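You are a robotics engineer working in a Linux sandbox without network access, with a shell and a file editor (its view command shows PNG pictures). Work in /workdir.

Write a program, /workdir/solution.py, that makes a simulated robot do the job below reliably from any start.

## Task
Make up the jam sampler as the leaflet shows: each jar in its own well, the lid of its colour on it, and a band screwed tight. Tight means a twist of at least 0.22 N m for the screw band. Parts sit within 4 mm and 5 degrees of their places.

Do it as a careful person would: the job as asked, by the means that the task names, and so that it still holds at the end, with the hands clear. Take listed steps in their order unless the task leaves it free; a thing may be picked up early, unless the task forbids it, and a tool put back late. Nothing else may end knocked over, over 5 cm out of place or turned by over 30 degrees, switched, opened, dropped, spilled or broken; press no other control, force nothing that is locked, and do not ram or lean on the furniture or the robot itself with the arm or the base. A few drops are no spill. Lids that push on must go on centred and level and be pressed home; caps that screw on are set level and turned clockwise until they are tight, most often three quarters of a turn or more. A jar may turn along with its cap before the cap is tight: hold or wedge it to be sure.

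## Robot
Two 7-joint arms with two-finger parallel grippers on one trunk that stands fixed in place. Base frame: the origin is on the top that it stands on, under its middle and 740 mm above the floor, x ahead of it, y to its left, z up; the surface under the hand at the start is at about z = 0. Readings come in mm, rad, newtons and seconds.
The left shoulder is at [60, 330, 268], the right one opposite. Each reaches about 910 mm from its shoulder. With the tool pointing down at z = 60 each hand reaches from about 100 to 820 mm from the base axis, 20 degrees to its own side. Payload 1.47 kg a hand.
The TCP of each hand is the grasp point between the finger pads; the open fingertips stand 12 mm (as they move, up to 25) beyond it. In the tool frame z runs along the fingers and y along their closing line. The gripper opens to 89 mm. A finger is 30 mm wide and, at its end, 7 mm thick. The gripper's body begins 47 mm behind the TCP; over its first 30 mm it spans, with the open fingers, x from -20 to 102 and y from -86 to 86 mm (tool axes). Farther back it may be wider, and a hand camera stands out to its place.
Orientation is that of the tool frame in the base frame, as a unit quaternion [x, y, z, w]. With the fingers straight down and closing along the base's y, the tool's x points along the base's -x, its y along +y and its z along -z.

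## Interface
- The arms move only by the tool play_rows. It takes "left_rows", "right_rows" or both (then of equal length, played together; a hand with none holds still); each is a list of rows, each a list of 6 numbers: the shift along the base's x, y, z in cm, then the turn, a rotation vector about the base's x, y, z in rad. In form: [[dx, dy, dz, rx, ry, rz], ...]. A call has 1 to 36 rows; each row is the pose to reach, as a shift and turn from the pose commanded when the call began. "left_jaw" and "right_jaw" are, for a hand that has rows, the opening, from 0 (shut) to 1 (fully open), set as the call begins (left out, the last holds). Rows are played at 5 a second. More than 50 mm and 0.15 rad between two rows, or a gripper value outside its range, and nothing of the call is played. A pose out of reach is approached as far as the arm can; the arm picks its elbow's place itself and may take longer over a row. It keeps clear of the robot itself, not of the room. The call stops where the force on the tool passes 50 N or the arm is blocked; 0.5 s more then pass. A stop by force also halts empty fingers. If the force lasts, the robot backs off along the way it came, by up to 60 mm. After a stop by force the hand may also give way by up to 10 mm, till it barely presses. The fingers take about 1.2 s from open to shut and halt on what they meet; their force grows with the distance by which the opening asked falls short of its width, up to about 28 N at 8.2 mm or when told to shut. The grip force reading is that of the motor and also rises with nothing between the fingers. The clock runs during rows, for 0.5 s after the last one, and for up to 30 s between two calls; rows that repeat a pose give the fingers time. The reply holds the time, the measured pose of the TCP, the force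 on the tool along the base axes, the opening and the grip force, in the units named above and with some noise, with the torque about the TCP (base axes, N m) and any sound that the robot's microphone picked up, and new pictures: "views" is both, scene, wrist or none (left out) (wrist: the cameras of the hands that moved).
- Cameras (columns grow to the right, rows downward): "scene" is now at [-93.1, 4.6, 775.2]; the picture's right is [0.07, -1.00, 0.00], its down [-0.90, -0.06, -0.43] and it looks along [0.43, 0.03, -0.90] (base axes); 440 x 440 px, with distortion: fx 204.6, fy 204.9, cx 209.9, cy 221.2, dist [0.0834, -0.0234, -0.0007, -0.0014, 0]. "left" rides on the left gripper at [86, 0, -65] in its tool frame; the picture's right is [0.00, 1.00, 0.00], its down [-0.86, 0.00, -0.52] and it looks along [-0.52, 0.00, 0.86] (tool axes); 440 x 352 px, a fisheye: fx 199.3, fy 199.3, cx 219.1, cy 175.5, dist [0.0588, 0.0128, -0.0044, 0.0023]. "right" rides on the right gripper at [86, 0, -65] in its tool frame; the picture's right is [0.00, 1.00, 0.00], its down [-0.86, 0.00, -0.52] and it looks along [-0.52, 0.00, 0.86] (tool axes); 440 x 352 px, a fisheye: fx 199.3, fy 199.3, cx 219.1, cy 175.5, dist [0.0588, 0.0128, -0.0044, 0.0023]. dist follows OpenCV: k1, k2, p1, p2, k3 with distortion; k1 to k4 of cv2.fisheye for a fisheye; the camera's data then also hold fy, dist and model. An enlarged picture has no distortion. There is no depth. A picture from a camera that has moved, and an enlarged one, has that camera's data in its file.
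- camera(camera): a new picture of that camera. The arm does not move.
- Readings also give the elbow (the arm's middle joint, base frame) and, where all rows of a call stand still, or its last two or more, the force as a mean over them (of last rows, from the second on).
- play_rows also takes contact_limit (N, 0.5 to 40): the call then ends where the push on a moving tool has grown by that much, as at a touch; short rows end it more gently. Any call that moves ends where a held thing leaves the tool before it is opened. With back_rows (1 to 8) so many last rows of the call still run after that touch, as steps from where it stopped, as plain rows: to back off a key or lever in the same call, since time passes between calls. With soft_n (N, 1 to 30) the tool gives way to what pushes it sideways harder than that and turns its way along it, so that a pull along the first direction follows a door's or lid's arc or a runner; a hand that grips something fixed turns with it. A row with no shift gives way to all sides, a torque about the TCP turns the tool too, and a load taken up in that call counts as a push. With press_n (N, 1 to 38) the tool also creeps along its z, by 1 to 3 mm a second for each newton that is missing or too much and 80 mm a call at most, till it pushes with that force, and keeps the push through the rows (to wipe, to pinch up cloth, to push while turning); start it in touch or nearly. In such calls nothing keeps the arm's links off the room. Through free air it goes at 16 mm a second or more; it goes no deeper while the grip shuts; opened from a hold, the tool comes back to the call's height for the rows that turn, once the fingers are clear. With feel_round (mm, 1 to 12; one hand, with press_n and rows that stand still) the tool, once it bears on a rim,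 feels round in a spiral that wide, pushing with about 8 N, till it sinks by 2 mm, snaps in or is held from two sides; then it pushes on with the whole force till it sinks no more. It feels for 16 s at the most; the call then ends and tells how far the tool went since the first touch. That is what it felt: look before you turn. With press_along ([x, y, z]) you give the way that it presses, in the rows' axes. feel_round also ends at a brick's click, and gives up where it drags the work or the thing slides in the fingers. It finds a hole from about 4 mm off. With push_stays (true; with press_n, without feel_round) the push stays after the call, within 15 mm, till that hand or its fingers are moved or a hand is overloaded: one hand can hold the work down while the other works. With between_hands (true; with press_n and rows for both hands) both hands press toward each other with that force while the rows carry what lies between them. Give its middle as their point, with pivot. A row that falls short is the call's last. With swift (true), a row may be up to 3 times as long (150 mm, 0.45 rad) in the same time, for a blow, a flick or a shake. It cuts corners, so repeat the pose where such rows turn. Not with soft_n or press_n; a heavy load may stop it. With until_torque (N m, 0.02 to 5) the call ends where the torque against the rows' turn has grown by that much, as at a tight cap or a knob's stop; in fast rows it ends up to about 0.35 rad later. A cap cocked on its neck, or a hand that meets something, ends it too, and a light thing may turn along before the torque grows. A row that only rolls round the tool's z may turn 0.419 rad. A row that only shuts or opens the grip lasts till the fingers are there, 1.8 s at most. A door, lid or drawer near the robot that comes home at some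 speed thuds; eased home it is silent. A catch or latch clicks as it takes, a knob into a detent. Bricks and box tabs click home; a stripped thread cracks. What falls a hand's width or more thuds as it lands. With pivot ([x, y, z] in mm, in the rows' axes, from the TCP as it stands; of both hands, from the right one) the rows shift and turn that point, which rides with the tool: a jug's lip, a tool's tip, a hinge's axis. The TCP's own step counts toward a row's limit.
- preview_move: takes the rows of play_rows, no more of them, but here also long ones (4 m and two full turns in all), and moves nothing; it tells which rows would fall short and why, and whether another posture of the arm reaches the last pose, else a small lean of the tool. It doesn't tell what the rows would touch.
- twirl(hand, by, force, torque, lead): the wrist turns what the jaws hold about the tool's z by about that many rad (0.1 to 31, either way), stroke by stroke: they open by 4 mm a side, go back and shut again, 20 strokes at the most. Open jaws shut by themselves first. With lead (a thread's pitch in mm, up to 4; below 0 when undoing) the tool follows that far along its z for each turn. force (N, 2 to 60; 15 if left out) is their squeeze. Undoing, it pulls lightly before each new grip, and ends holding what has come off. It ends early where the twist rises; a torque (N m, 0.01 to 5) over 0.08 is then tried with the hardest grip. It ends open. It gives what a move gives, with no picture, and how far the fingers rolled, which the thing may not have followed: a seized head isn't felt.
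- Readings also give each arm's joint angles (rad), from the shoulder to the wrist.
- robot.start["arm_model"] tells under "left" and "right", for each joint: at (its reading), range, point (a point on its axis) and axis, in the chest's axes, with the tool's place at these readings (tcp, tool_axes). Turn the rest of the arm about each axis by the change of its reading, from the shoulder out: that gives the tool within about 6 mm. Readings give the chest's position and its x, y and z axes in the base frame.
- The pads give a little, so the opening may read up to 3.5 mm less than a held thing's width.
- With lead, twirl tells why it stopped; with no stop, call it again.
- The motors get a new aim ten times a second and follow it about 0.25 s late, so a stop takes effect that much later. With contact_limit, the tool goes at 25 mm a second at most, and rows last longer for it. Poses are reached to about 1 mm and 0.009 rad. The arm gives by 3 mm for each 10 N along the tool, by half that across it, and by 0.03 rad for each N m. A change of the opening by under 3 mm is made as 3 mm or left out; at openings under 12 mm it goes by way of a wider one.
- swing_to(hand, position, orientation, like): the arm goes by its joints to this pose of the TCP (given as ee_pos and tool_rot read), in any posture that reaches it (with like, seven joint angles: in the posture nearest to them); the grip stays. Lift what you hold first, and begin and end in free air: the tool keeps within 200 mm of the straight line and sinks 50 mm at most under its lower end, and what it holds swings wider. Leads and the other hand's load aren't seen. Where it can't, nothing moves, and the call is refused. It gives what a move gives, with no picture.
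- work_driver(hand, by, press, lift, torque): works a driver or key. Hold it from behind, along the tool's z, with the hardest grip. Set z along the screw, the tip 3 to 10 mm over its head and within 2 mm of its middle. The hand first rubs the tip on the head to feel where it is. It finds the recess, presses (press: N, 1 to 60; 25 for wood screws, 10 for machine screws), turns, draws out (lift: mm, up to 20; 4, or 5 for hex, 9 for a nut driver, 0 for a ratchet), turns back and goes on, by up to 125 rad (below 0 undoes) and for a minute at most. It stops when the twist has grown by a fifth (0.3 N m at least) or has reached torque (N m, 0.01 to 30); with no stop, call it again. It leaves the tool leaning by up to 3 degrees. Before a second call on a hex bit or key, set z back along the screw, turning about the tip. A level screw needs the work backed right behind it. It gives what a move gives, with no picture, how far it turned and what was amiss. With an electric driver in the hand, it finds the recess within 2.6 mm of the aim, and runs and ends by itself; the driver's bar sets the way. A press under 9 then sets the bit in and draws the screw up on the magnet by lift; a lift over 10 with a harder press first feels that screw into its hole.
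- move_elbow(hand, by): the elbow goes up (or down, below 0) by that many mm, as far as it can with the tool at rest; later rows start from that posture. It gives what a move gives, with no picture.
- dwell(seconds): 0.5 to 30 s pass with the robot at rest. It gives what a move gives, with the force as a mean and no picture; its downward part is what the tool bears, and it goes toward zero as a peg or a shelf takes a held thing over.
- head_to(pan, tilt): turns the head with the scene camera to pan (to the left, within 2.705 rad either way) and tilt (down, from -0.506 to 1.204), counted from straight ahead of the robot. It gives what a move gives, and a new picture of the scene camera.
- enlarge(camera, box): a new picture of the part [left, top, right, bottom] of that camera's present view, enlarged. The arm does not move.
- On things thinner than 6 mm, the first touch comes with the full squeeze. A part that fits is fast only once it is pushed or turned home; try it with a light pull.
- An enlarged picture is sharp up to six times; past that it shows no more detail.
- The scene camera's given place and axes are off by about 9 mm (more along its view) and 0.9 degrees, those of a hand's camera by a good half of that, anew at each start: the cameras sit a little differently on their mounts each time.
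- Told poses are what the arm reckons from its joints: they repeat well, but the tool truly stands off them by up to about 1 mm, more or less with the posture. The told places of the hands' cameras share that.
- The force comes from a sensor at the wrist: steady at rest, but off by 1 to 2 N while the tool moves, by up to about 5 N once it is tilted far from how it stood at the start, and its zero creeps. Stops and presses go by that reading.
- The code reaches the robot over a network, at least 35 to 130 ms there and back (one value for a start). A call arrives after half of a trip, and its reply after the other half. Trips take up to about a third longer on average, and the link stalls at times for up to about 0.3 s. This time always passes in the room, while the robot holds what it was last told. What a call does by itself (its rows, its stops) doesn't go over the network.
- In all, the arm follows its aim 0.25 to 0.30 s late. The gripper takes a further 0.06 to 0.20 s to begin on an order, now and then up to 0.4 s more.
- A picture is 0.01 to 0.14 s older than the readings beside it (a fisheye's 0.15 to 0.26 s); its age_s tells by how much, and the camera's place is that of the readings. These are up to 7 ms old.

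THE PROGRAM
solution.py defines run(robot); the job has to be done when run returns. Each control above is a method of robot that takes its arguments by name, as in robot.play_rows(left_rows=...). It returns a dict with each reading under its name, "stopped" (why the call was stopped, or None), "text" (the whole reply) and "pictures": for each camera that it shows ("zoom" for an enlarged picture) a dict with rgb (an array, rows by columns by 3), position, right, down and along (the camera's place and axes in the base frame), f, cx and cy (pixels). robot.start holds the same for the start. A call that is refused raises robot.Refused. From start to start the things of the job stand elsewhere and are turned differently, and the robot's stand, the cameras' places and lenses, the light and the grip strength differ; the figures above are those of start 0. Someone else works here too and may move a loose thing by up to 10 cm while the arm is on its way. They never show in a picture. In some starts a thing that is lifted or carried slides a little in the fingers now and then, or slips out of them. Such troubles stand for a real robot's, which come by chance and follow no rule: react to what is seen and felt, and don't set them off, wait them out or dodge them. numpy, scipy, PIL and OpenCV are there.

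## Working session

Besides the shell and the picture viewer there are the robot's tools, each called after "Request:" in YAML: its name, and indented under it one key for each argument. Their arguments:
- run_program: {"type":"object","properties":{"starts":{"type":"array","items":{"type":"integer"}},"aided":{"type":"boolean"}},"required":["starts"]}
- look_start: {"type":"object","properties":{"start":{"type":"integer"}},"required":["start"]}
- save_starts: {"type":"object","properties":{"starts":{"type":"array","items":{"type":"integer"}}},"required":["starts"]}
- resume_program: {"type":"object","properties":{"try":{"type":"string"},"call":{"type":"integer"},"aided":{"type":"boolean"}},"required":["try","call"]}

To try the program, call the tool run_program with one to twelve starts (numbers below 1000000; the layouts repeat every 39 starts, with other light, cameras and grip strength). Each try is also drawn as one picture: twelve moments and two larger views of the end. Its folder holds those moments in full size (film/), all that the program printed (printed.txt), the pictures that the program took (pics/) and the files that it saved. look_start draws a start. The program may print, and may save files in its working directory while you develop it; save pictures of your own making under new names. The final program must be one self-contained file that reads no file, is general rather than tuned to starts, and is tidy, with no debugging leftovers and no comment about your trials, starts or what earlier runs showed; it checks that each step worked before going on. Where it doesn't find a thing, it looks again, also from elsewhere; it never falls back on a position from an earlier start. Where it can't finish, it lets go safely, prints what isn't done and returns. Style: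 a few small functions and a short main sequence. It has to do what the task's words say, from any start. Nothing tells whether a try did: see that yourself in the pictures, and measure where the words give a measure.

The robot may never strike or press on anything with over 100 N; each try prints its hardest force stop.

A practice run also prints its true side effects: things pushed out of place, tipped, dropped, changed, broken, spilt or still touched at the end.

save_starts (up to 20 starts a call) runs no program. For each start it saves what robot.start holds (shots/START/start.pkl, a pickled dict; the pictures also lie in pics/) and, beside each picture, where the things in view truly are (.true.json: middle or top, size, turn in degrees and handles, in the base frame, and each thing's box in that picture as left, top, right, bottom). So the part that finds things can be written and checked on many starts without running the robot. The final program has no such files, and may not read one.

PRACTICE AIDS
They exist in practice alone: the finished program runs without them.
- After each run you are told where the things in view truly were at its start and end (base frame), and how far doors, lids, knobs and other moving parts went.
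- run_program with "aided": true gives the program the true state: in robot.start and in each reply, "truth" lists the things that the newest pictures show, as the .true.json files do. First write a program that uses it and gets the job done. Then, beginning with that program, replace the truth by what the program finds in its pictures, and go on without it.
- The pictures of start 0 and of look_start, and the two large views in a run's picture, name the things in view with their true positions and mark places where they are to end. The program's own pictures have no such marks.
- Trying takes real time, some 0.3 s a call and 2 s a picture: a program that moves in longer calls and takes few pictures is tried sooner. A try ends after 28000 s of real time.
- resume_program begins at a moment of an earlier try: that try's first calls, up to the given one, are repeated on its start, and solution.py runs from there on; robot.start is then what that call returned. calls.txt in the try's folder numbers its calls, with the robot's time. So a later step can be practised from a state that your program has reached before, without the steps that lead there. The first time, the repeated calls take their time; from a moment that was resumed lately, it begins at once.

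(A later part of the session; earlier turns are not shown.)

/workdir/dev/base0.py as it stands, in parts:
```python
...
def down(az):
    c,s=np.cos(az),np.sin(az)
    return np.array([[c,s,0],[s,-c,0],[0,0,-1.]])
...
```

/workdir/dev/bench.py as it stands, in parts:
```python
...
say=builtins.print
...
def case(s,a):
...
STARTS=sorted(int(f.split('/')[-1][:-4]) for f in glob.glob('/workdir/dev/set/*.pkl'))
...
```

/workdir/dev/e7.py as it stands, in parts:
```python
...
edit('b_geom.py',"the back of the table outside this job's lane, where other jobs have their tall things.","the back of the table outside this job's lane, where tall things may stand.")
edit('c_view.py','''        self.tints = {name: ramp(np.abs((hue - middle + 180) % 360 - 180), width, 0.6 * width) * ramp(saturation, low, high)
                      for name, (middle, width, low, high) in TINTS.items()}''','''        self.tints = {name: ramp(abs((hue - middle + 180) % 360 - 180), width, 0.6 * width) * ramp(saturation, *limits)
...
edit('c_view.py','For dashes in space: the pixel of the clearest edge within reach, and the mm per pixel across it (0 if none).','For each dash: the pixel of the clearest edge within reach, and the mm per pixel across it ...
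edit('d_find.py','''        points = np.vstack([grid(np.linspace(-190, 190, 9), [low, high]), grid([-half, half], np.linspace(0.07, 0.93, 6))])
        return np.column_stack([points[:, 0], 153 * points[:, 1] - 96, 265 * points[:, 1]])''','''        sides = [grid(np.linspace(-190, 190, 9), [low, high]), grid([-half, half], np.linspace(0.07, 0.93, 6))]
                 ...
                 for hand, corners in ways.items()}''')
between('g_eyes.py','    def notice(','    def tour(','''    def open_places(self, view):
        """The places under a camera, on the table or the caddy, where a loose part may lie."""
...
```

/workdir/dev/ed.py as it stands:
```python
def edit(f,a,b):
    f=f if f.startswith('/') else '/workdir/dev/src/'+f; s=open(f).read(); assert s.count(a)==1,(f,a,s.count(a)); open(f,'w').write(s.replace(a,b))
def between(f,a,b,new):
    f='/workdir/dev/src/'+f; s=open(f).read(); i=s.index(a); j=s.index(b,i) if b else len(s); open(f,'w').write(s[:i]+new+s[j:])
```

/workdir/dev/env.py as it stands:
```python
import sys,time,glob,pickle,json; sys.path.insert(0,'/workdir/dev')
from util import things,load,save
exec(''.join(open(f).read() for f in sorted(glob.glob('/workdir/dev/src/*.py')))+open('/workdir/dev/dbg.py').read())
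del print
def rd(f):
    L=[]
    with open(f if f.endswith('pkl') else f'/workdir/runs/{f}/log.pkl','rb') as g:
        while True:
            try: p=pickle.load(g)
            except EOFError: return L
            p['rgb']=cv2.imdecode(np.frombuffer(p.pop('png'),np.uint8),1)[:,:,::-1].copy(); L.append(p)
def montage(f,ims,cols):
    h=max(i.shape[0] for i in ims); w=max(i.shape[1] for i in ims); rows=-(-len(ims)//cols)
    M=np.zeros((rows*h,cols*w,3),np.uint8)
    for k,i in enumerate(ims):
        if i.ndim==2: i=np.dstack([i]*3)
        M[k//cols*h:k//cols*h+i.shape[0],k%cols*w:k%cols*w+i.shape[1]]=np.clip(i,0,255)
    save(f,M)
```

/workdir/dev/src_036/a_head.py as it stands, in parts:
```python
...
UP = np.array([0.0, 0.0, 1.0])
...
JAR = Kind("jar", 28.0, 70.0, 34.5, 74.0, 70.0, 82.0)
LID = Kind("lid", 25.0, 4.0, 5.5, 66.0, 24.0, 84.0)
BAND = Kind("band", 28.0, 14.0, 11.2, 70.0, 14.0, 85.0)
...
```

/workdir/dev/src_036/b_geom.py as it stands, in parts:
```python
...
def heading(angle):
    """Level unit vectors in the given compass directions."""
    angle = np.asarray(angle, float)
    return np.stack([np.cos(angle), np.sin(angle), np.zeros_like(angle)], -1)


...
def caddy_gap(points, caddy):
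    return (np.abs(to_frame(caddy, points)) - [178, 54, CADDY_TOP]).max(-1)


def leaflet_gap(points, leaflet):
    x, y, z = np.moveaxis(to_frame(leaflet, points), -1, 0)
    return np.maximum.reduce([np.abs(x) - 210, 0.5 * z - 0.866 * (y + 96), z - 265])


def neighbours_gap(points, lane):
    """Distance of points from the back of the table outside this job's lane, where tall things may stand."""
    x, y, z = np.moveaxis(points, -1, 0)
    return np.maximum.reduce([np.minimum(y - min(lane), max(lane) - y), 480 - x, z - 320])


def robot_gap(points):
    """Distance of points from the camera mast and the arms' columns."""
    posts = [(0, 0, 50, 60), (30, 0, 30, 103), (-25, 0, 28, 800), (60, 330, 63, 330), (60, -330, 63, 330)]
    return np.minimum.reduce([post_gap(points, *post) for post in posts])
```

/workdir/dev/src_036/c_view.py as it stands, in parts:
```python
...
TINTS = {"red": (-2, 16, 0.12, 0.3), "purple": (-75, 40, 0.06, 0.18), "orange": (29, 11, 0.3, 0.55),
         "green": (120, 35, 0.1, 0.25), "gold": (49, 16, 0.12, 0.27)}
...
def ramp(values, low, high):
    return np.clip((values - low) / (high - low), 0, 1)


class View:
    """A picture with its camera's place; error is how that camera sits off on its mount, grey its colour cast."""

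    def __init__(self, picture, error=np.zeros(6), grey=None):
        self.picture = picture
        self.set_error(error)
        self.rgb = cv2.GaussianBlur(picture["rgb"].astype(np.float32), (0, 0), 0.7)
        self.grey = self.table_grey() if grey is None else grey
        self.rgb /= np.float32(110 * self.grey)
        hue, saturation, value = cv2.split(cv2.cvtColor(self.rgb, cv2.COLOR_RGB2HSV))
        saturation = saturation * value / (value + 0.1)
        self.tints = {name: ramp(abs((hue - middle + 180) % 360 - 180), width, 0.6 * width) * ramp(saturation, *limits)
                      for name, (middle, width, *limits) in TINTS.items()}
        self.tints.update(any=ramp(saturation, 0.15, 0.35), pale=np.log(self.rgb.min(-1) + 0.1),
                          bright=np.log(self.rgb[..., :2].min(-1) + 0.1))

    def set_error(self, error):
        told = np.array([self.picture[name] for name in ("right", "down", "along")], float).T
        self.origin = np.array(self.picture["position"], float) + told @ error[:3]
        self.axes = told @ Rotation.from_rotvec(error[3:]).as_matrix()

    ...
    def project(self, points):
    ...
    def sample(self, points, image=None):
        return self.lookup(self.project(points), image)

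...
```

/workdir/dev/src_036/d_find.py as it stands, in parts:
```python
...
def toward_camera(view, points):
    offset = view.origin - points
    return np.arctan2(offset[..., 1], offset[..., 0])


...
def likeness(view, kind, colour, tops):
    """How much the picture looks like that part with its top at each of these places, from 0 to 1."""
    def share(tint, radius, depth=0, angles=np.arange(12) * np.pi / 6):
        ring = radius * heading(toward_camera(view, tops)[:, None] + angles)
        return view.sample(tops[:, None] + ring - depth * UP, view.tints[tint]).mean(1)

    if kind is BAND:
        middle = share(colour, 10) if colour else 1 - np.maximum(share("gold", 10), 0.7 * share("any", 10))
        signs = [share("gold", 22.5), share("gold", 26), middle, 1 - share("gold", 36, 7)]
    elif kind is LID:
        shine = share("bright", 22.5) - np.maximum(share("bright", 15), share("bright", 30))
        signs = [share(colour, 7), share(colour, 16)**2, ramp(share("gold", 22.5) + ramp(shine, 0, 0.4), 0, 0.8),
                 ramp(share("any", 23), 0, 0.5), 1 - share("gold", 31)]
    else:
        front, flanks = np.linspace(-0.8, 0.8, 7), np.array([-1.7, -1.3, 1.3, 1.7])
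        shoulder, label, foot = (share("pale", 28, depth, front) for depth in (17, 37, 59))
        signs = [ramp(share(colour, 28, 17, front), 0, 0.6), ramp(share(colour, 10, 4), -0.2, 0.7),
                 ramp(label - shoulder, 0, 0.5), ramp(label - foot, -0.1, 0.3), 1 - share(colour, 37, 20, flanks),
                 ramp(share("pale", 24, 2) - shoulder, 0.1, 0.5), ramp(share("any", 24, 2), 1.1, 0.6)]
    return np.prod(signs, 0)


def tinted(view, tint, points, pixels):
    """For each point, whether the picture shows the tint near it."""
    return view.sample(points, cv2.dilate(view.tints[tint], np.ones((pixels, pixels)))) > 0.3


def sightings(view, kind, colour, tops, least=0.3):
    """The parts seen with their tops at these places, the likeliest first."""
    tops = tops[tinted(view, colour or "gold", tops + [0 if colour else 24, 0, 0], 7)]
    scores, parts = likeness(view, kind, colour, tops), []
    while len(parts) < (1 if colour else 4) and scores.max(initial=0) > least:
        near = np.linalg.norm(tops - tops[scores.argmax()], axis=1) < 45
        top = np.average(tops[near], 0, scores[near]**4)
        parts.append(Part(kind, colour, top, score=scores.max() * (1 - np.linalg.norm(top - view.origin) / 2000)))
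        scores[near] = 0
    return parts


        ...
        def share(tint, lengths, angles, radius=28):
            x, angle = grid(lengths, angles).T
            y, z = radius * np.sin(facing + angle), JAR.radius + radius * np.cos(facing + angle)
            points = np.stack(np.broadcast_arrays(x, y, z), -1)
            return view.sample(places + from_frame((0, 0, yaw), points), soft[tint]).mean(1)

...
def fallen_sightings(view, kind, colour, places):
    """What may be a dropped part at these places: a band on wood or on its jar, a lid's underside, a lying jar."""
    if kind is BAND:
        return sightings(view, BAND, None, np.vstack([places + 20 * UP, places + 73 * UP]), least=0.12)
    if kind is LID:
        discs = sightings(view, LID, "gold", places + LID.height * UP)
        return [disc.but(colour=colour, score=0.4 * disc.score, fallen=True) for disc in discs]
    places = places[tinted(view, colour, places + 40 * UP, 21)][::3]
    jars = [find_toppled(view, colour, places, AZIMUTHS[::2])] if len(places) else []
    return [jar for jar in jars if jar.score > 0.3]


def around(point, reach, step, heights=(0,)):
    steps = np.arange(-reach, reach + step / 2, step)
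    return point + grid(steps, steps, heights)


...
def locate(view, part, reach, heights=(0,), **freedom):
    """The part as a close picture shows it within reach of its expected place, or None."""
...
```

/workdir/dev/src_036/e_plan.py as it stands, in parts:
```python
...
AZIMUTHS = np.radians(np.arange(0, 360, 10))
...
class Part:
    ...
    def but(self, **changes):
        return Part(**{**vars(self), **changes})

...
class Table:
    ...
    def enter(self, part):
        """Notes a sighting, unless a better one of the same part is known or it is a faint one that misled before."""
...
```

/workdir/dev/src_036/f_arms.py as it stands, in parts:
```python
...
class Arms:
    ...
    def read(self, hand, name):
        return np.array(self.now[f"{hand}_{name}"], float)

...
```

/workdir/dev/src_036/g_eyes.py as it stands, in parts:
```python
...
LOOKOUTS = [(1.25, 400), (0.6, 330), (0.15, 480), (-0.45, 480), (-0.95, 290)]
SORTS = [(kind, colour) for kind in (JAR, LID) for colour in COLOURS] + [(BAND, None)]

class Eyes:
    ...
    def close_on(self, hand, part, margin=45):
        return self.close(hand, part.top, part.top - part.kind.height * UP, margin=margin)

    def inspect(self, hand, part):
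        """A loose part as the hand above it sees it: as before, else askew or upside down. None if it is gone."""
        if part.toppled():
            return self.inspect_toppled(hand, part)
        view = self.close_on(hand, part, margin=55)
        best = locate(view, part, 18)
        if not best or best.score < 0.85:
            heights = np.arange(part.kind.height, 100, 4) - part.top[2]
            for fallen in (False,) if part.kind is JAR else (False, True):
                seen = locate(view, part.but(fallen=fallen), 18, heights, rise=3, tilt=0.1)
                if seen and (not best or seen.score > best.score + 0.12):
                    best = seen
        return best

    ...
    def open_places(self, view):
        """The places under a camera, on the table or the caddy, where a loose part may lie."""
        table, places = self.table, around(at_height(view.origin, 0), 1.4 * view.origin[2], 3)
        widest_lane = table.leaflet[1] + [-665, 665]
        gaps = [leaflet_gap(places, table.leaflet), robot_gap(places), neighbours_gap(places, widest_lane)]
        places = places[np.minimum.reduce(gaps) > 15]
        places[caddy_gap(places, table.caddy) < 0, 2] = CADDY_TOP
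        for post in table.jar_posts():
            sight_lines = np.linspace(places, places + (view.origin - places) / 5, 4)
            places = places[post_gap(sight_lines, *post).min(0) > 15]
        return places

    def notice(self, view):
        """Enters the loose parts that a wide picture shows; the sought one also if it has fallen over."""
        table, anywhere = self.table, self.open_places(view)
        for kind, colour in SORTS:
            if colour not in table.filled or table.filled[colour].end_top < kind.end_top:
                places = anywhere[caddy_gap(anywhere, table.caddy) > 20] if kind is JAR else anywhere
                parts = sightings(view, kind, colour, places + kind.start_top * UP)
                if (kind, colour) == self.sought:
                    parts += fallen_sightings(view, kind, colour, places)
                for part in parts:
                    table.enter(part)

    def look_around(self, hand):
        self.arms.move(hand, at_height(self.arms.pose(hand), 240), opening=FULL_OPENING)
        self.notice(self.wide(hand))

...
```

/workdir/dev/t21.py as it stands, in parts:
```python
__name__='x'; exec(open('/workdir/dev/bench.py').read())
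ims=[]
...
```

View /workdir/view/a.png

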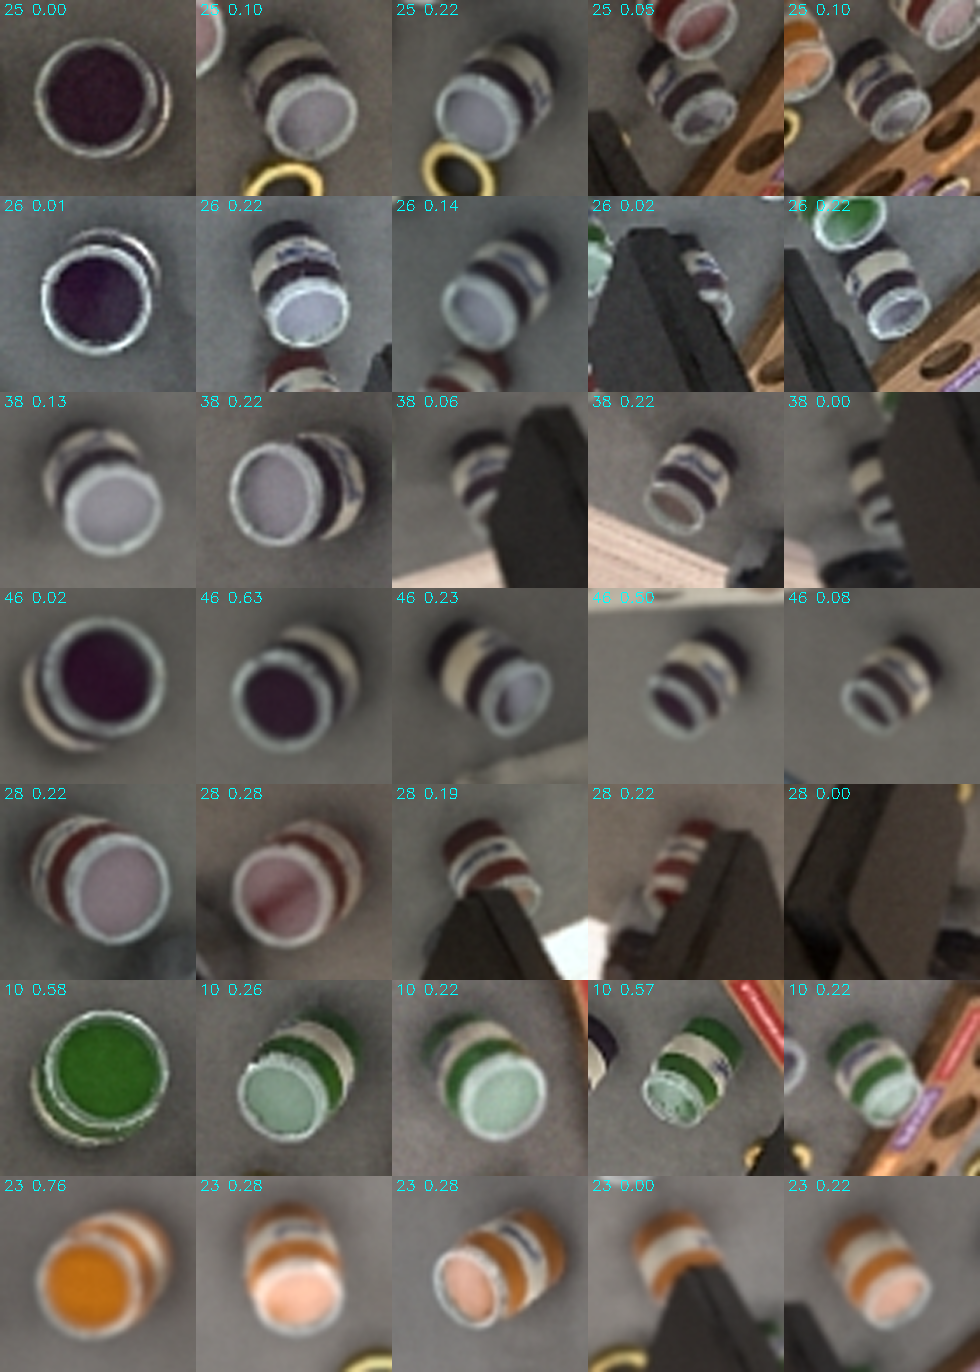

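```bash
cd /workdir/dev; cat ed.py; python3 - <<'E'
from ed import *
between('c_view.py','        self.rgb /= np.float32(110 * self.grey)','    def set_error','''        overexposed = ramp(self.rgb, 235, 250)
        self.rgb /= np.float32(110 * self.grey)
        self.tints = tint_pictures(self.rgb, overexposed)

''')
edit('c_view.py','''class View:
''','''def tint_pictures(rgb, overexposed):
    """For each tint, how much each pixel has of it. An overexposed orange looks yellow, so that counts as both."""
    restored = np.maximum(rgb, overexposed * rgb.max(-1, keepdims=True) * np.float32([1.05, 1, 1]))
    hue, saturation, value = cv2.split(cv2.cvtColor(restored, cv2.COLOR_RGB2HSV))
    saturation = saturation * value / (value + 0.1)
    tints = {name: ramp(abs((hue - middle + 180) % 360 - 180), width, 0.6 * width) * ramp(saturation, *limits)
             for name, (middle, width, *limits) in TINTS.items()}
    return dict(tints, orange=np.minimum(tints["orange"] + tints["gold"] * overexposed[..., 0], 1),
                any=ramp(saturation, 0.15, 0.35), pale=np.log(rgb.min(-1) + 0.1),
                bright=np.log(restored[..., :2].min(-1) + 0.1))


class View:
''')
edit('d_find.py','''        signs = [ramp(share(colour, 28, 17, front), 0, 0.6), ramp(share(colour, 10, 4), -0.2, 0.7),
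''','''        glare = 0.5 * ramp(share("pale", 10, 4) - shoulder, 0.4, 0.8)
        signs = [ramp(share(colour, 28, 17, front), 0, 0.6), ramp(share(colour, 10, 4) + glare, -0.2, 0.7),
''')
E
sed -n 14,48p src/c_view.py; cd ..; python3 dev/bench.py wide as hot; python3 dev/bench.py close as hot
```

```text
def edit(f,a,b):
    f=f if f.startswith('/') else '/workdir/dev/src/'+f; s=open(f).read(); assert s.count(a)==1,(f,a,s.count(a)); open(f,'w').write(s.replace(a,b))
def between(f,a,b,new):
    f='/workdir/dev/src/'+f; s=open(f).read(); i=s.index(a); j=s.index(b,i) if b else len(s); open(f,'w').write(s[:i]+new+s[j:])


def tint_pictures(rgb, overexposed):
    """For each tint, how much each pixel has of it. An overexposed orange looks yellow, so that counts as both."""
    restored = np.maximum(rgb, overexposed * rgb.max(-1, keepdims=True) * np.float32([1.05, 1, 1]))
    hue, saturation, value = cv2.split(cv2.cvtColor(restored, cv2.COLOR_RGB2HSV))
    saturation = saturation * value / (value + 0.1)
    tints = {name: ramp(abs((hue - middle + 180) % 360 - 180), width, 0.6 * width) * ramp(saturation, *limits)
             for name, (middle, width, *limits) in TINTS.items()}
    return dict(tints, orange=np.minimum(tints["orange"] + tints["gold"] * overexposed[..., 0], 1),
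                any=ramp(saturation, 0.15, 0.35), pale=np.log(rgb.min(-1) + 0.1),
                bright=np.log(restored[..., :2].min(-1) + 0.1))


class View:
    """A picture with its camera's place; error is how that camera sits off on its mount, grey its colour cast."""

    def __init__(self, picture, error=np.zeros(6), grey=None):
        self.picture = picture
        self.set_error(error)
        self.rgb = cv2.GaussianBlur(picture["rgb"].astype(np.float32), (0, 0), 0.7)
        self.grey = self.table_grey() if grey is None else grey
        overexposed = ramp(self.rgb, 235, 250)
        self.rgb /= np.float32(110 * self.grey)
        self.tints = tint_pictures(self.rgb, overexposed)

    def set_error(self, error):
        told = np.array([self.picture[name] for name in ("right", "down", "along")], float).T
        self.origin = np.array(self.picture["position"], float) + told @ error[:3]
        self.axes = told @ Rotation.from_rotvec(error[3:]).as_matrix()

    def table_grey(self):
        colours = self.sample(grid(np.arange(50, 650, 12), np.arange(-600, 600, 12), [0]))
        colours = colours[colours.min(1) > np.maximum(25, 0.65 * colours.max(1))]
        return np.median(colours / colours.mean(1, keepdims=True), 0) if len(colours) else np.ones(3)
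== as
FALSE [(3, 'jar red [367 200] 0.81'), (23, 'jar purple [439  20] 0.61'), (25, 'jar purple [336 -32] 0.45'), (46, 'jar purple [485 547] 0.67'), (86, 'jar purple [328 228] 0.81'), (92, 'jar green [269 206] 0.82'), (93, 'jar purple [ 455 -205] 0.51'), (112, 'jar orange [564 266] 0.82')]
band None    n156 med 0.77 low 33:0.23 0:0.29 0:0.30 92:0.36 90:0.39 33:0.45 46:0.49
jar green    n39 med 0.80 low 92:0.00 10:0.71 50:0.74 23:0.76 47:0.76 73:0.76 34:0.77
jar orange   n39 med 0.81 low 112:0.00 23:0.41 6:0.73 36:0.74 44:0.76 74:0.77 35:0.77
jar purple   n39 med 0.79 low 23:0.00 25:0.00 26:0.00 38:0.00 46:0.00 86:0.00 93:0.00
jar red      n39 med 0.81 low 3:0.00 28:0.37 33:0.61 10:0.66 0:0.68 94:0.77 31:0.78
lid green    n39 med 0.73 low 52:0.47 26:0.50 38:0.51 50:0.56 22:0.61 25:0.61 24:0.61
lid orange   n39 med 0.72 low 23:0.48 48:0.56 34:0.56 28:0.60 36:0.60 33:0.61 32:0.63
lid purple   n39 med 0.70 low 17:0.24 90:0.32 6:0.43 22:0.44 21:0.50 28:0.56 86:0.57
lid red      n39 med 0.51 low 38:0.30 52:0.35 28:0.39 73:0.41 24:0.43 26:0.44 92:0.44
== hot
FALSE [(0, 'band None [  81 -177] 0.21'), (3, 'jar red [367 200] 0.81'), (19, 'band None [ 113 -119] 0.25'), (21, 'lid orange [246 757] 0.66'), (23, 'lid orange [247 809] 0.66'), (23, 'jar purple [440  20] 0.63'), (25, 'jar purple [343 -31] 0.49'), (32, 'lid orange [247 649] 0.64'), (34, 'lid orange [249 756] 0.68'), (36, 'lid orange [245 647] 0.65'), (46, 'jar purple [484 548] 0.70'), (47, 'jar purple [328 227] 0.81'), (86, 'jar purple [328 228] 0.81'), (92, 'band None [154 -28] 0.30')]
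band None    n156 med 0.72 low 0:0.00 19:0.00 33:0.00 92:0.00 74:0.24 0:0.25 7:0.25
jar green    n39 med 0.80 low 92:0.00 10:0.71 23:0.76 47:0.76 73:0.76 34:0.77 112:0.77
jar orange   n39 med 0.81 low 112:0.00 23:0.47 36:0.74 6:0.76 74:0.77 35:0.77 3:0.77
jar purple   n39 med 0.79 low 23:0.00 25:0.00 26:0.00 38:0.00 46:0.00 47:0.00 86:0.00
jar red      n39 med 0.81 low 3:0.00 28:0.45 33:0.68 10:0.72 94:0.77 31:0.78 48:0.79
lid green    n39 med 0.72 low 52:0.48 26:0.49 50:0.50 22:0.54 38:0.56 24:0.60 94:0.60
lid orange   n39 med 0.76 low 21:0.00 23:0.00 32:0.00 34:0.00 36:0.00 10:0.67 19:0.69
lid purple   n39 med 0.69 low 17:0.24 90:0.28 6:0.47 21:0.47 22:0.50 93:0.53 86:0.53
lid red      n39 med 0.51 low 38:0.28 52:0.34 28:0.39 73:0.39 24:0.40 112:0.43 26:0.44
== as
FALSE [(44, 'lid purple [-0.8  2.9 -0. ] False 1.00')]
band None    n120 med 1.00 low 0:0.97 7:0.97 34:0.97 93:0.97 7:0.99 19:0.99 21:0.99
jar green    n32 med 0.94 low 17:0.86 94:0.86 19:0.88 0:0.90 23:0.90 90:0.90 92:0.90
jar orange   n34 med 0.95 low 32:0.00 94:0.82 92:0.86 93:0.86 105:0.86 22:0.88 24:0.88
jar purple   n34 med 0.97 low 93:0.86 23:0.90 33:0.90 3:0.91 19:0.92 35:0.92 74:0.93
jar red      n35 med 0.96 low 38:0.91 90:0.91 23:0.93 33:0.93 112:0.93 47:0.94 73:0.94
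lid green    n30 med 1.00 low 24:0.99 0:1.00 3:1.00 6:1.00 7:1.00 10:1.00 19:1.00
lid orange   n31 med 1.00 low 0:1.00 3:1.00 6:1.00 7:1.00 10:1.00 17:1.00 19:1.00
lid purple   n32 med 1.00 low 44:0.00 0:1.00 3:1.00 6:1.00 7:1.00 10:1.00 17:1.00
lid red      n32 med 1.00 low 44:0.00 0:1.00 3:1.00 6:1.00 7:1.00 10:1.00 17:1.00
== hot
FALSE [(44, 'lid purple [-0.8  2.9 -0. ] False 1.00')]
band None    n120 med 1.00 low 112:0.86 0:0.97 7:0.97 34:0.97 93:0.97 94:0.97 7:0.99
jar green    n32 med 0.94 low 17:0.86 94:0.86 32:0.89 0:0.90 19:0.90 90:0.90 92:0.90
jar orange   n34 med 0.95 low 32:0.00 94:0.82 92:0.84 93:0.86 105:0.86 24:0.88 22:0.89
jar purple   n34 med 0.97 low 3:0.85 93:0.88 19:0.90 23:0.91 33:0.91 36:0.92 35:0.93
jar red      n35 med 0.96 low 38:0.91 90:0.91 47:0.92 86:0.92 23:0.93 33:0.93 112:0.93
lid green    n30 med 1.00 low 24:0.99 0:1.00 3:1.00 6:1.00 7:1.00 10:1.00 19:1.00
lid orange   n31 med 1.00 low 0:1.00 3:1.00 6:1.00 7:1.00 10:1.00 17:1.00 19:1.00
lid purple   n32 med 1.00 low 44:0.00 0:1.00 3:1.00 6:1.00 7:1.00 10:1.00 17:1.00
lid red      n32 med 1.00 low 44:0.00 0:1.00 3:1.00 6:1.00 7:1.00 10:1.00 17:1.00
```

```bash
cd /workdir; cat > dev/t22.py <<'E'
__name__='x'; exec(open('/workdir/dev/bench.py').read())
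np.set_printoptions(precision=2)
ims=[]
def feats(view,colour,tops):
    def share(tint, radius, depth=0, angles=np.arange(12) * np.pi / 6):
        ring = radius * heading(toward_camera(view, tops)[:, None] + angles)
        return view.sample(tops[:, None] + ring - depth * UP, view.tints[tint]).mean(1)
    front, flanks = np.linspace(-0.8, 0.8, 7), np.array([-1.7, -1.3, 1.3, 1.7])
    shoulder, label, foot = (share("pale", 28, depth, front) for depth in (17, 37, 59))
    return np.array([share(colour,28,17,front),share(colour,28,56,front),share(colour,10,4),share('pale',10,4)-shoulder,label-shoulder,label-foot,share(colour,37,20,flanks),share('pale',24,2)-shoulder,share('any',24,2),shoulder]).T
for s,col,at in ((3,'red',(367,200)),(23,'purple',(439,20)),(25,'purple',(336,-32)),(86,'purple',(328,228)),(92,'green',(269,206)),(93,'purple',(455,-205)),(112,'orange',(564,266)),(26,'purple',None),(38,'purple',None),(25,'purple',None),(23,'purple',None),(93,'purple',None)):
    e,W,Z,parts=case(s,'as'); x=[p for p in parts if p.kind is JAR and p.colour==col][0]
    top=x.top if at is None else np.array([*at,70.]); T=around(top,6,1.5)
    sc=[likeness(v,JAR,col,T) for v in W]; k=int(np.argmax([q.max() for q in sc])); v=W[k]; t=T[sc[k].argmax()]
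    say(s,col,t-x.top,'%.2f'%sc[k].max(),feats(v,col,t[None])[0],'tinted',tinted(v,col,t[None],7))
    u=v.project(t-25*UP); c=cv2.getRectSubPix(v.picture['rgb'],(56,56),tuple(map(float,u)))
    im=cv2.resize(c,(224,224),interpolation=cv2.INTER_CUBIC); q=np.int32((v.project(t)-u)*4+112); cv2.circle(im,tuple(map(int,q)),2,(0,255,255))
    cv2.putText(im,'%d %.2f'%(s,sc[k].max()),(3,14),0,0.5,(0,255,255)); ims.append(im)
montage('/workdir/view/a.png',ims,6)
E
python3 dev/t22.py
```

```text
3 red [-1.  9.  0.] 0.99 [ 0.9   0.75  0.46  0.59  1.15  1.19  0.    0.77  0.16 -0.86] tinted [ True]
23 purple [18.5 -1.   0. ] 0.83 [ 0.83  0.03  0.41  0.51  1.01  0.39  0.    0.59  0.25 -0.88] tinted [ True]
25 purple [  3.  -70.5   0. ] 0.69 [ 0.51  0.    0.03  0.88  0.67  0.32  0.    0.7   0.01 -0.73] tinted [ True]
86 purple [ 9. 22.  0.] 0.89 [ 0.79  0.49  0.27  0.66  1.05  0.85  0.    0.61  0.25 -0.68] tinted [ True]
92 green [-2. 24.  0.] 1.00 [ 0.91  0.58  0.35  0.68  0.81  0.51  0.    0.67  0.25 -0.92] tinted [ True]
93 purple [-13. -14.   0.] 0.65 [ 0.58  0.    0.15  0.61  0.98  0.39  0.    0.66  0.19 -1.01] tinted [ True]
112 orange [ -9.5 -20.    0. ] 1.00 [ 0.88  0.36  0.42  0.66  1.15  0.48  0.    0.72  0.3  -1.06] tinted [ True]
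26 purple [-3.  -4.5  0. ] 0.78 [ 0.6   0.1   0.    1.    0.74  0.76  0.    0.94  0.   -0.6 ] tinted [False]
38 purple [-3.   1.5  0. ] 0.78 [ 0.61  0.    0.    0.98  0.84  0.5   0.    1.04  0.   -0.82] tinted [False]
25 purple [-3.  0.  0.] 0.76 [ 0.59  0.02  0.    1.06  0.82  0.74  0.    1.1   0.09 -0.94] tinted [False]
23 purple [-1.5  1.5  0. ] 0.47 [ 0.38  0.    0.    0.96  0.63  0.28  0.    1.06  0.   -0.71] tinted [False]
93 purple [6. 0. 0.] 0.60 [ 0.39  0.51  0.64 -0.38  0.82  1.1   0.    0.54  0.   -0.68] tinted [ True]
```

View /workdir/view/a.png

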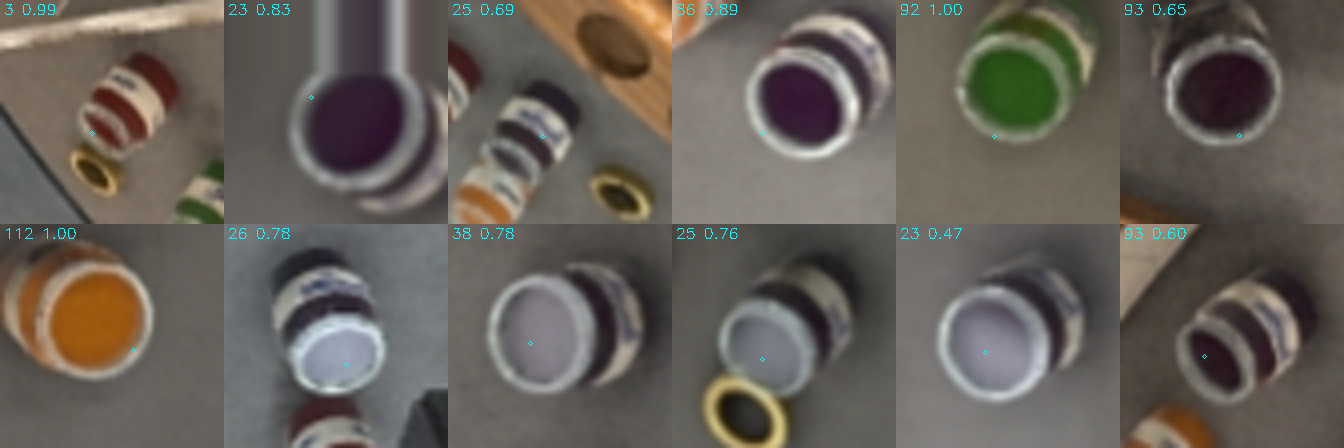

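```bash
cd /workdir/dev; python3 - <<'E'
from ed import *
edit('d_find.py','''glare = 0.5 * ramp(share("pale", 10, 4) - shoulder, 0.4, 0.8)''','''glare = 0.55 * ramp(share("pale", 10, 4) - share("pale", 37, 20, flanks), 0.15, 0.35)''')
edit('d_find.py','''tops = tops[tinted(view, colour or "gold", tops + [0 if colour else 24, 0, 0], 7)]''','''tops = tops[tinted(view, colour or "gold", tops)]''')
edit('d_find.py','''def tinted(view, tint, points, pixels):''','''def tinted(view, tint, points):''')
edit('d_find.py','''np.ones((pixels, pixels))''','''np.ones((29, 29))''')
edit('d_find.py','''places + 40 * UP, 21)''','''places + 40 * UP)''')
E
cd ..; time python3 dev/bench.py wide as hot
```

```text
== as
FALSE [(46, 'jar purple [488 544] 0.47'), (94, 'jar red [120 435] 0.76')]
band None    n156 med 0.77 low 33:0.23 0:0.29 0:0.30 92:0.36 90:0.39 33:0.45 46:0.49
jar green    n39 med 0.80 low 10:0.63 47:0.64 89:0.71 50:0.71 86:0.73 23:0.74 73:0.76
jar orange   n39 med 0.81 low 23:0.68 3:0.69 92:0.72 36:0.72 44:0.72 83:0.76 74:0.77
jar purple   n39 med 0.78 low 46:0.00 3:0.39 93:0.44 23:0.45 25:0.47 35:0.58 24:0.60
jar red      n39 med 0.81 low 94:0.00 28:0.52 93:0.62 10:0.66 0:0.67 33:0.67 31:0.78
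lid green    n39 med 0.73 low 52:0.47 26:0.50 38:0.51 50:0.56 22:0.61 25:0.61 24:0.61
lid orange   n39 med 0.72 low 23:0.48 48:0.56 34:0.56 28:0.60 36:0.60 33:0.61 32:0.63
lid purple   n39 med 0.70 low 17:0.24 90:0.32 6:0.43 22:0.44 21:0.50 28:0.56 86:0.57
lid red      n39 med 0.51 low 38:0.30 52:0.35 28:0.39 73:0.41 24:0.43 26:0.44 92:0.44
== hot
FALSE [(0, 'band None [  81 -177] 0.21'), (19, 'band None [ 113 -119] 0.25'), (21, 'lid orange [246 757] 0.66'), (23, 'lid orange [247 809] 0.66'), (23, 'jar purple [439  20] 0.45'), (32, 'lid orange [247 649] 0.64'), (34, 'lid orange [249 756] 0.68'), (36, 'lid orange [245 647] 0.65'), (46, 'jar purple [487 546] 0.47'), (92, 'band None [154 -29] 0.30'), (94, 'jar red [120 435] 0.76')]
band None    n156 med 0.72 low 0:0.00 19:0.00 33:0.00 92:0.00 74:0.24 0:0.25 7:0.25
jar green    n39 med 0.80 low 23:0.60 47:0.64 10:0.66 50:0.71 73:0.76 34:0.77 112:0.77
jar orange   n39 med 0.81 low 3:0.69 23:0.69 44:0.72 36:0.74 83:0.76 74:0.77 35:0.77
jar purple   n39 med 0.78 low 23:0.00 46:0.00 93:0.36 3:0.38 35:0.41 25:0.53 24:0.60
jar red      n39 med 0.81 low 94:0.00 28:0.53 93:0.68 0:0.69 33:0.69 10:0.72 31:0.78
lid green    n39 med 0.72 low 52:0.48 26:0.49 50:0.50 22:0.54 38:0.56 24:0.60 94:0.60
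lid orange   n39 med 0.76 low 21:0.00 23:0.00 32:0.00 34:0.00 36:0.00 10:0.67 19:0.69
lid purple   n39 med 0.69 low 17:0.24 90:0.28 6:0.47 21:0.47 22:0.50 93:0.53 86:0.53
lid red      n39 med 0.51 low 38:0.28 52:0.34 28:0.39 73:0.39 24:0.40 112:0.43 26:0.44
real	6m32.894s
user	12m7.067s
sys	0m37.274s
```

```bash
cd /workdir/dev; python3 - <<'E'
from ed import *
edit('d_find.py','glare = 0.55 * ramp','glare = 0.7 * ramp')
edit('d_find.py','+ glare, -0.2, 0.7)','+ glare, -0.15, 0.9)')
between('g_eyes.py','        view = self.close_on(hand, part, margin=55)','        if not best or','''        view = self.close_on(hand, part, margin=55)
        best = locate(view, part.but(fallen=False), 18)
''')
edit('g_eyes.py','sees it: as before, else askew or upside down.','sees it: upright, else askew or upside down.')
between('g_eyes.py','    def notice(self, view):','    def look_around','''    def notice(self, view):
        """Enters the loose parts that a wide picture shows; the sought one also if it is faint or has fallen over."""
        table, anywhere = self.table, self.open_places(view)
        for kind, colour in SORTS:
            if colour not in table.filled or table.filled[colour].end_top < kind.end_top:
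                places = anywhere[caddy_gap(anywhere, table.caddy) > 20] if kind is JAR else anywhere
                sought = (kind, colour) == self.sought
                parts = sightings(view, kind, colour, places + kind.start_top * UP, 0.12 if sought else 0.3)
                for part in parts + (fallen_sightings(view, kind, colour, places) if sought else []):
                    stray = abs(part.top[1] - table.leaflet[1]) > WIDEST_LANE
                    table.enter(part.but(score=0.2 * part.score) if stray else part)

''')
edit('g_eyes.py','''        widest_lane = table.leaflet[1] + [-665, 665]
        gaps = [leaflet_gap(places, table.leaflet), robot_gap(places), neighbours_gap(places, widest_lane)]''','''        lane = table.leaflet[1] + [-WIDEST_LANE, WIDEST_LANE]
        gaps = [leaflet_gap(places, table.leaflet), robot_gap(places), neighbours_gap(places, lane)]''')
edit('g_eyes.py','''SORTS = [''','''WIDEST_LANE = 665.0  # things farther to the side of the leaflet than this are likely to belong to other jobs
SORTS = [''')
E
cd ..; sed -i 's/^for s,col,at in .*/for s,col,at in eval(sys.argv[1]):/' dev/t22.py; python3 dev/t22.py "((94,'red',(120,435)),(94,'red',None),(46,'purple',(488,544)),(46,'purple',None),(3,'purple',None),(93,'purple',None))"; cp view/a.png view/b.png
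cat > dev/t23.py <<'E'
__name__='x'; exec(open('/workdir/dev/bench.py').read())
ims=[]
for s,a in ((0,'as'),(19,'as'),(33,'as'),(92,'as'),(90,'as')):
  e,W0,Z,parts=case(s,a)
  for x in parts:
    if x.kind is not BAND: continue
    T=around(x.top,6,1.5)
    if max(likeness(v,BAND,None,T).max() for v in W0)>0.7: continue
    say(s,x.top)
    W=sorted(W0,key=lambda v:np.linalg.norm(v.origin-x.top))
    W=[v for v in W if np.all((v.project(x.top)>25)&(v.project(x.top)<[415,300]))][:5]
    for v in W:
        c=cv2.getRectSubPix(v.picture['rgb'],(44,44),tuple(map(float,v.project(x.top))))
        im=cv2.resize(c,(154,154),interpolation=cv2.INTER_CUBIC)
        cv2.putText(im,'%d %.2f'%(s,likeness(v,BAND,None,T).max()),(3,14),0,0.5,(0,255,255)); ims.append(im)
    ims+=[np.zeros((154,154,3),np.uint8)]*(5-len(W))
    v=W[0]; ring=x.top+24*heading(AZIMUTHS[::6]); say(cv2.cvtColor(v.sample(ring)[None],cv2.COLOR_RGB2HSV)[0].T.round(2).tolist())
montage('/workdir/view/a.png',ims,5)
E
python3 dev/t23.py | cut -c1-330
```

```text
0 [  66. -187.   14.]
[[58.29999923706055, 58.31999969482422, 59.93000030517578, 64.83000183105469, 54.68000030517578, 62.47999954223633], [0.2800000011920929, 0.27000001072883606, 0.27000001072883606, 0.23999999463558197, 0.27000001072883606, 0.23999999463558197], [1.659999966621399, 1.7100000381469727, 1.6399999856948853, 1.7000000476837158, 1.5900
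0 [ 33. 172.  14.]
[[59.439998626708984, 59.06999969482422, 73.0999984741211, 68.87000274658203, 74.69000244140625, 58.33000183105469], [0.27000001072883606, 0.25999999046325684, 0.20999999344348907, 0.1899999976158142, 0.20999999344348907, 0.27000001072883606], [1.3700000047683716, 1.559999942779541, 1.7699999809265137, 1.5800000429153442, 1.5800
19 [ 100. -128.   14.]
[[56.97999954223633, 59.81999969482422, 63.790000915527344, 59.91999816894531, 63.880001068115234, 53.41999816894531], [0.2800000011920929, 0.25, 0.23999999463558197, 0.23999999463558197, 0.20000000298023224, 0.28999999165534973], [1.9900000095367432, 1.9800000190734863, 1.909999966621399, 1.940000057220459, 1.8700000047683716, 
33 [ 36. 183.  14.]
[[61.619998931884766, 70.19999694824219, 64.36000061035156, 73.0999984741211, 94.38999938964844, 66.25], [0.20999999344348907, 0.17000000178813934, 0.14000000059604645, 0.10999999940395355, 0.07999999821186066, 0.18000000715255737], [1.7599999904632568, 1.899999976158142, 1.75, 1.7999999523162842, 1.9199999570846558, 1.820000052
33 [186. 328.  14.]
[[48.09000015258789, 54.599998474121094, 58.13999938964844, 68.66999816894531, 59.709999084472656, 47.72999954223633], [0.33000001311302185, 0.25, 0.23000000417232513, 0.20999999344348907, 0.23999999463558197, 0.3400000035762787], [1.4600000381469727, 1.5499999523162842, 1.5399999618530273, 1.7400000095367432, 1.7000000476837158
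92 [138. -34.  14.]
[[74.4000015258789, 76.19999694824219, 73.77999877929688, 80.58000183105469, 89.4800033569336, 77.23999786376953], [0.2800000011920929, 0.23999999463558197, 0.25999999046325684, 0.23000000417232513, 0.15000000596046448, 0.25], [2.200000047683716, 1.9299999475479126, 2.0899999141693115, 2.2200000286102295, 2.140000104904175, 2.09
90 [  53. -176.   14.]
[[64.48999786376953, 68.19999694824219, 65.66000366210938, 63.04999923706055, 58.220001220703125, 53.119998931884766], [0.25, 0.17000000178813934, 0.20999999344348907, 0.2199999988079071, 0.20999999344348907, 0.2800000011920929], [1.8200000524520874, 1.7100000381469727, 1.75, 1.809999942779541, 1.7699999809265137, 1.649999976158Traceback (most recent call last):
  File "/workdir/dev/t22.py", line 15, in <module>
    say(s,col,t-x.top,'%.2f'%sc[k].max(),feats(v,col,t[None])[0],'tinted',tinted(v,col,t[None],7))
                                                                          ~~~~~~^^^^^^^^^^^^^^^^^
TypeError: tinted() takes 3 positional arguments but 4 were given
```

View /workdir/view/b.png

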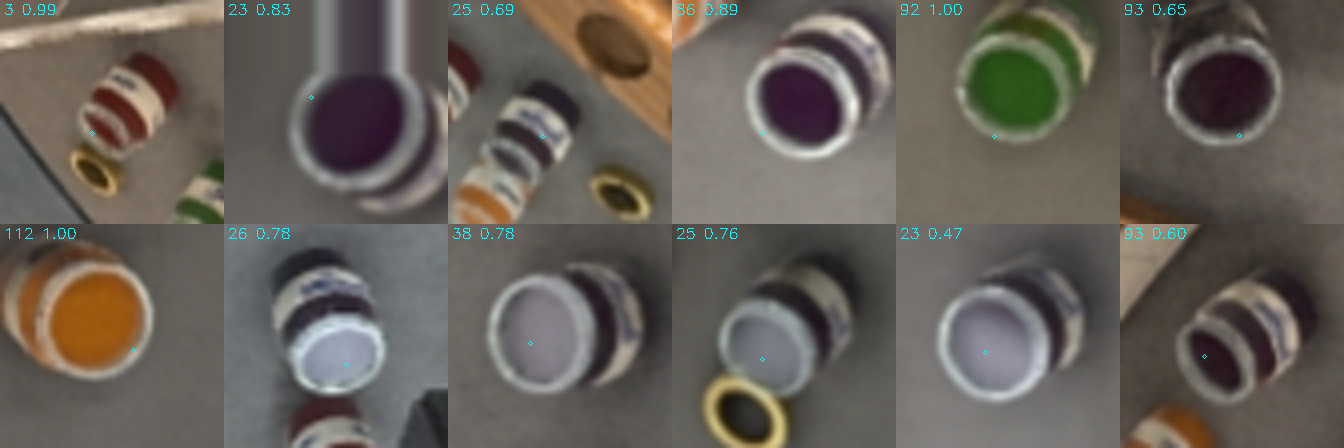

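View /workdir/view/a.png

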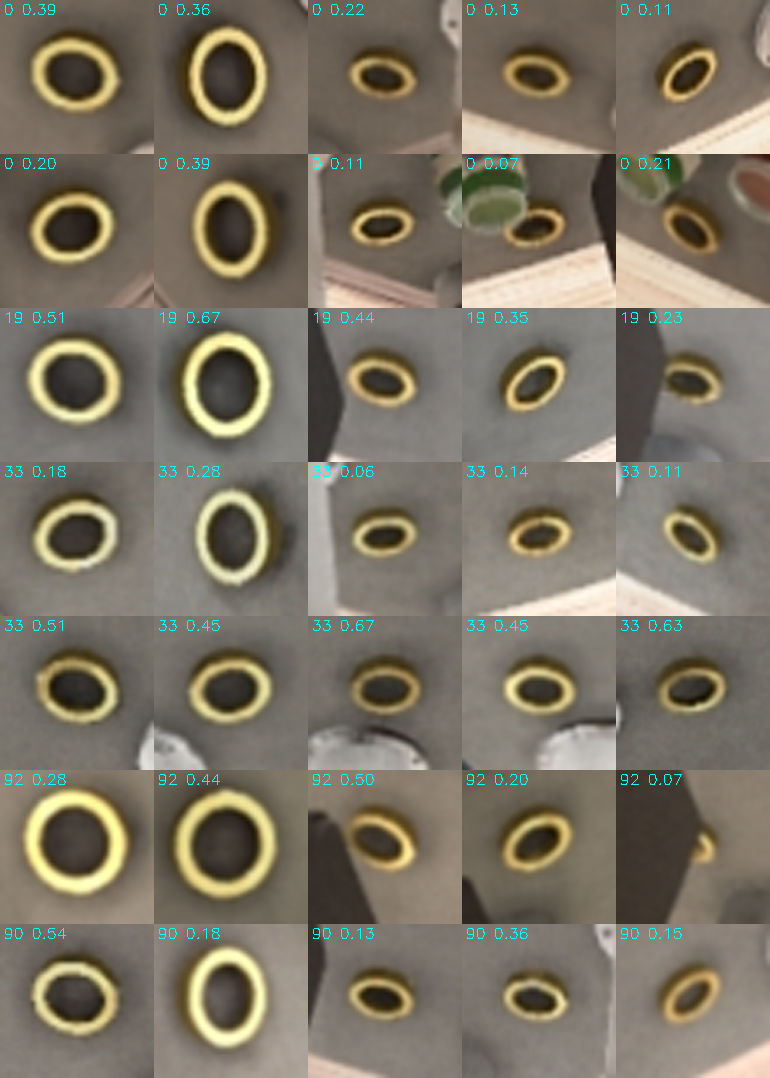

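```bash
cd /workdir; sed -i "s/,'tinted',tinted(v,col,t\[None\],7))/)/" dev/t22.py; cat > dev/t24.py <<'E'
__name__='x'; exec(open('/workdir/dev/bench.py').read())
np.set_printoptions(precision=2)
from collections import defaultdict
H=defaultdict(list)
for s in STARTS:
    e,W,Z,parts=case(s,'as')
    def add(key,v,P): H[key].append(cv2.cvtColor(np.median(v.sample(P),0)[None,None],cv2.COLOR_RGB2HSV)[0,0])
    for i,v in Z:
        x=locate(v,parts[i],6)
        if not x: continue
        f=toward_camera(v,x.top)+np.linspace(-.8,.8,9)
        if x.kind is JAR: add('shoulder '+x.colour,v,x.top+28*heading(f)-18*UP); add('jam '+x.colour,v,x.top+10*heading(AZIMUTHS)-4*UP)
        if x.kind is LID: add('lid '+x.colour,v,x.top+10*heading(AZIMUTHS)); add('rim',v,x.top+22.5*heading(AZIMUTHS)); add('wood',v,x.top+33*heading(AZIMUTHS)-4*UP)
        if x.kind is BAND: add('band',v,x.top+24*heading(AZIMUTHS)); add('table',v,x.top+45*heading(AZIMUTHS)-14*UP); add('inside',v,x.top+8*heading(AZIMUTHS))
    for x in parts:
        if x.kind is JAR and x.colour in('purple','red'):
          for v in W:
            T=around(x.top,6,1.5); sc=likeness(v,JAR,x.colour,T)
            if sc.max()>0.05 and 150<np.hypot(*(v.origin-x.top)[:2])<400:
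                t=T[sc.argmax()]; add('wide shoulder '+x.colour,v,t+28*heading(toward_camera(v,t)+np.linspace(-.8,.8,9))-18*UP)
for k in sorted(H):
    A=np.array(H[k]); h=A[:,0]; h=(h+100)%360-100 if 'purple' not in k else (h-100)%360+100
    q=[0,5,50,95,100]; say(f'{k:22s}',len(A),np.int32(np.percentile(h,q)),np.percentile(A[:,1]*A[:,2]/(A[:,2]+.1),q),np.percentile(A[:,2],[0,50,100]))
E
python3 dev/t24.py;  python3 dev/t22.py "((94,'red',(120,435)),(94,'red',None),(46,'purple',(488,544)),(46,'purple',None),(3,'purple',None),(93,'purple',None))"
```

```text
band                   120 [43 45 47 52 64] [0.31 0.36 0.41 0.44 0.47] [1.18 1.76 2.22]
inside                 120 [-97  40 205 218 231] [0.   0.01 0.04 0.07 0.1 ] [0.4  0.57 0.9 ]
jam green              32 [114 117 124 148 157] [0.14 0.19 0.3  0.38 0.43] [0.82 1.02 1.5 ]
jam orange             33 [17 19 27 29 31] [0.23 0.26 0.55 0.69 0.79] [1.35 1.69 2.11]
jam purple             34 [227 228 263 294 296] [0.08 0.1  0.15 0.35 0.4 ] [0.41 0.84 1.61]
jam red                35 [-78 -36  -9  -2  -1] [0.1  0.14 0.29 0.46 0.48] [0.67 1.12 1.46]
lid green              30 [126 128 129 132 133] [0.41 0.42 0.45 0.46 0.48] [1.05 1.29 1.67]
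lid orange             31 [25 26 28 37 41] [0.53 0.56 0.63 0.67 0.68] [1.64 1.93 2.17]
lid purple             32 [262 262 265 267 267] [0.4  0.41 0.46 0.5  0.5 ] [1.09 1.33 1.74]
lid red                31 [-3 -3 -2 -1 -1] [0.5  0.52 0.56 0.58 0.59] [1.3 1.5 2. ]
rim                    124 [44 45 47 60 77] [0.3  0.34 0.41 0.43 0.46] [1.35 1.85 2.27]
shoulder green         32 [ 90 103 114 119 120] [0.26 0.3  0.43 0.49 0.53] [0.5  0.71 0.93]
shoulder orange        33 [23 26 29 31 35] [0.57 0.59 0.69 0.73 0.76] [0.86 1.2  1.92]
shoulder purple        34 [266 269 277 305 321] [0.11 0.14 0.2  0.24 0.27] [0.34 0.47 0.67]
shoulder red           35 [-7 -4 -1  3  5] [0.33 0.36 0.46 0.54 0.56] [0.45 0.7  1.03]
table                  120 [  2  47 208 221 257] [0.   0.01 0.03 0.05 0.06] [0.71 1.01 1.48]
wide shoulder purple   127 [249 263 288 319 353] [0.06 0.09 0.15 0.21 0.25] [0.3  0.43 0.75]
wide shoulder red      115 [-5 -3  3 10 11] [0.2  0.24 0.36 0.49 0.64] [0.44 0.69 1.09]
wood                   124 [-4 20 30 42 52] [0.05 0.13 0.33 0.39 0.42] [0.78 1.13 1.65]
94 red [  0. -10.   0.] 0.67 [ 0.61  0.42  0.    0.7   0.6   0.72  0.03  0.59  0.   -0.47]
94 red [-6.  -1.5  0. ] 1.00 [ 0.8   0.64  0.9  -0.02  0.75  0.95  0.    0.62  0.06 -0.51]
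46 purple [-16.   16.5   0. ] 0.43 [ 0.79  0.24  0.31  0.49  0.83  0.8   0.    0.55  0.18 -0.79]
46 purple [-3.  3.  0.] 0.63 [ 0.38  0.    1.   -0.26  0.78  0.41  0.    0.83  0.   -0.79]
3 purple [-3.   1.5  0. ] 0.38 [ 0.6   0.15  0.25  0.71  1.08  1.12  0.    1.14  0.   -0.88]
93 purple [6. 0. 0.] 0.48 [ 0.39  0.51  0.64 -0.38  0.82  1.1   0.    0.54  0.   -0.68]
```

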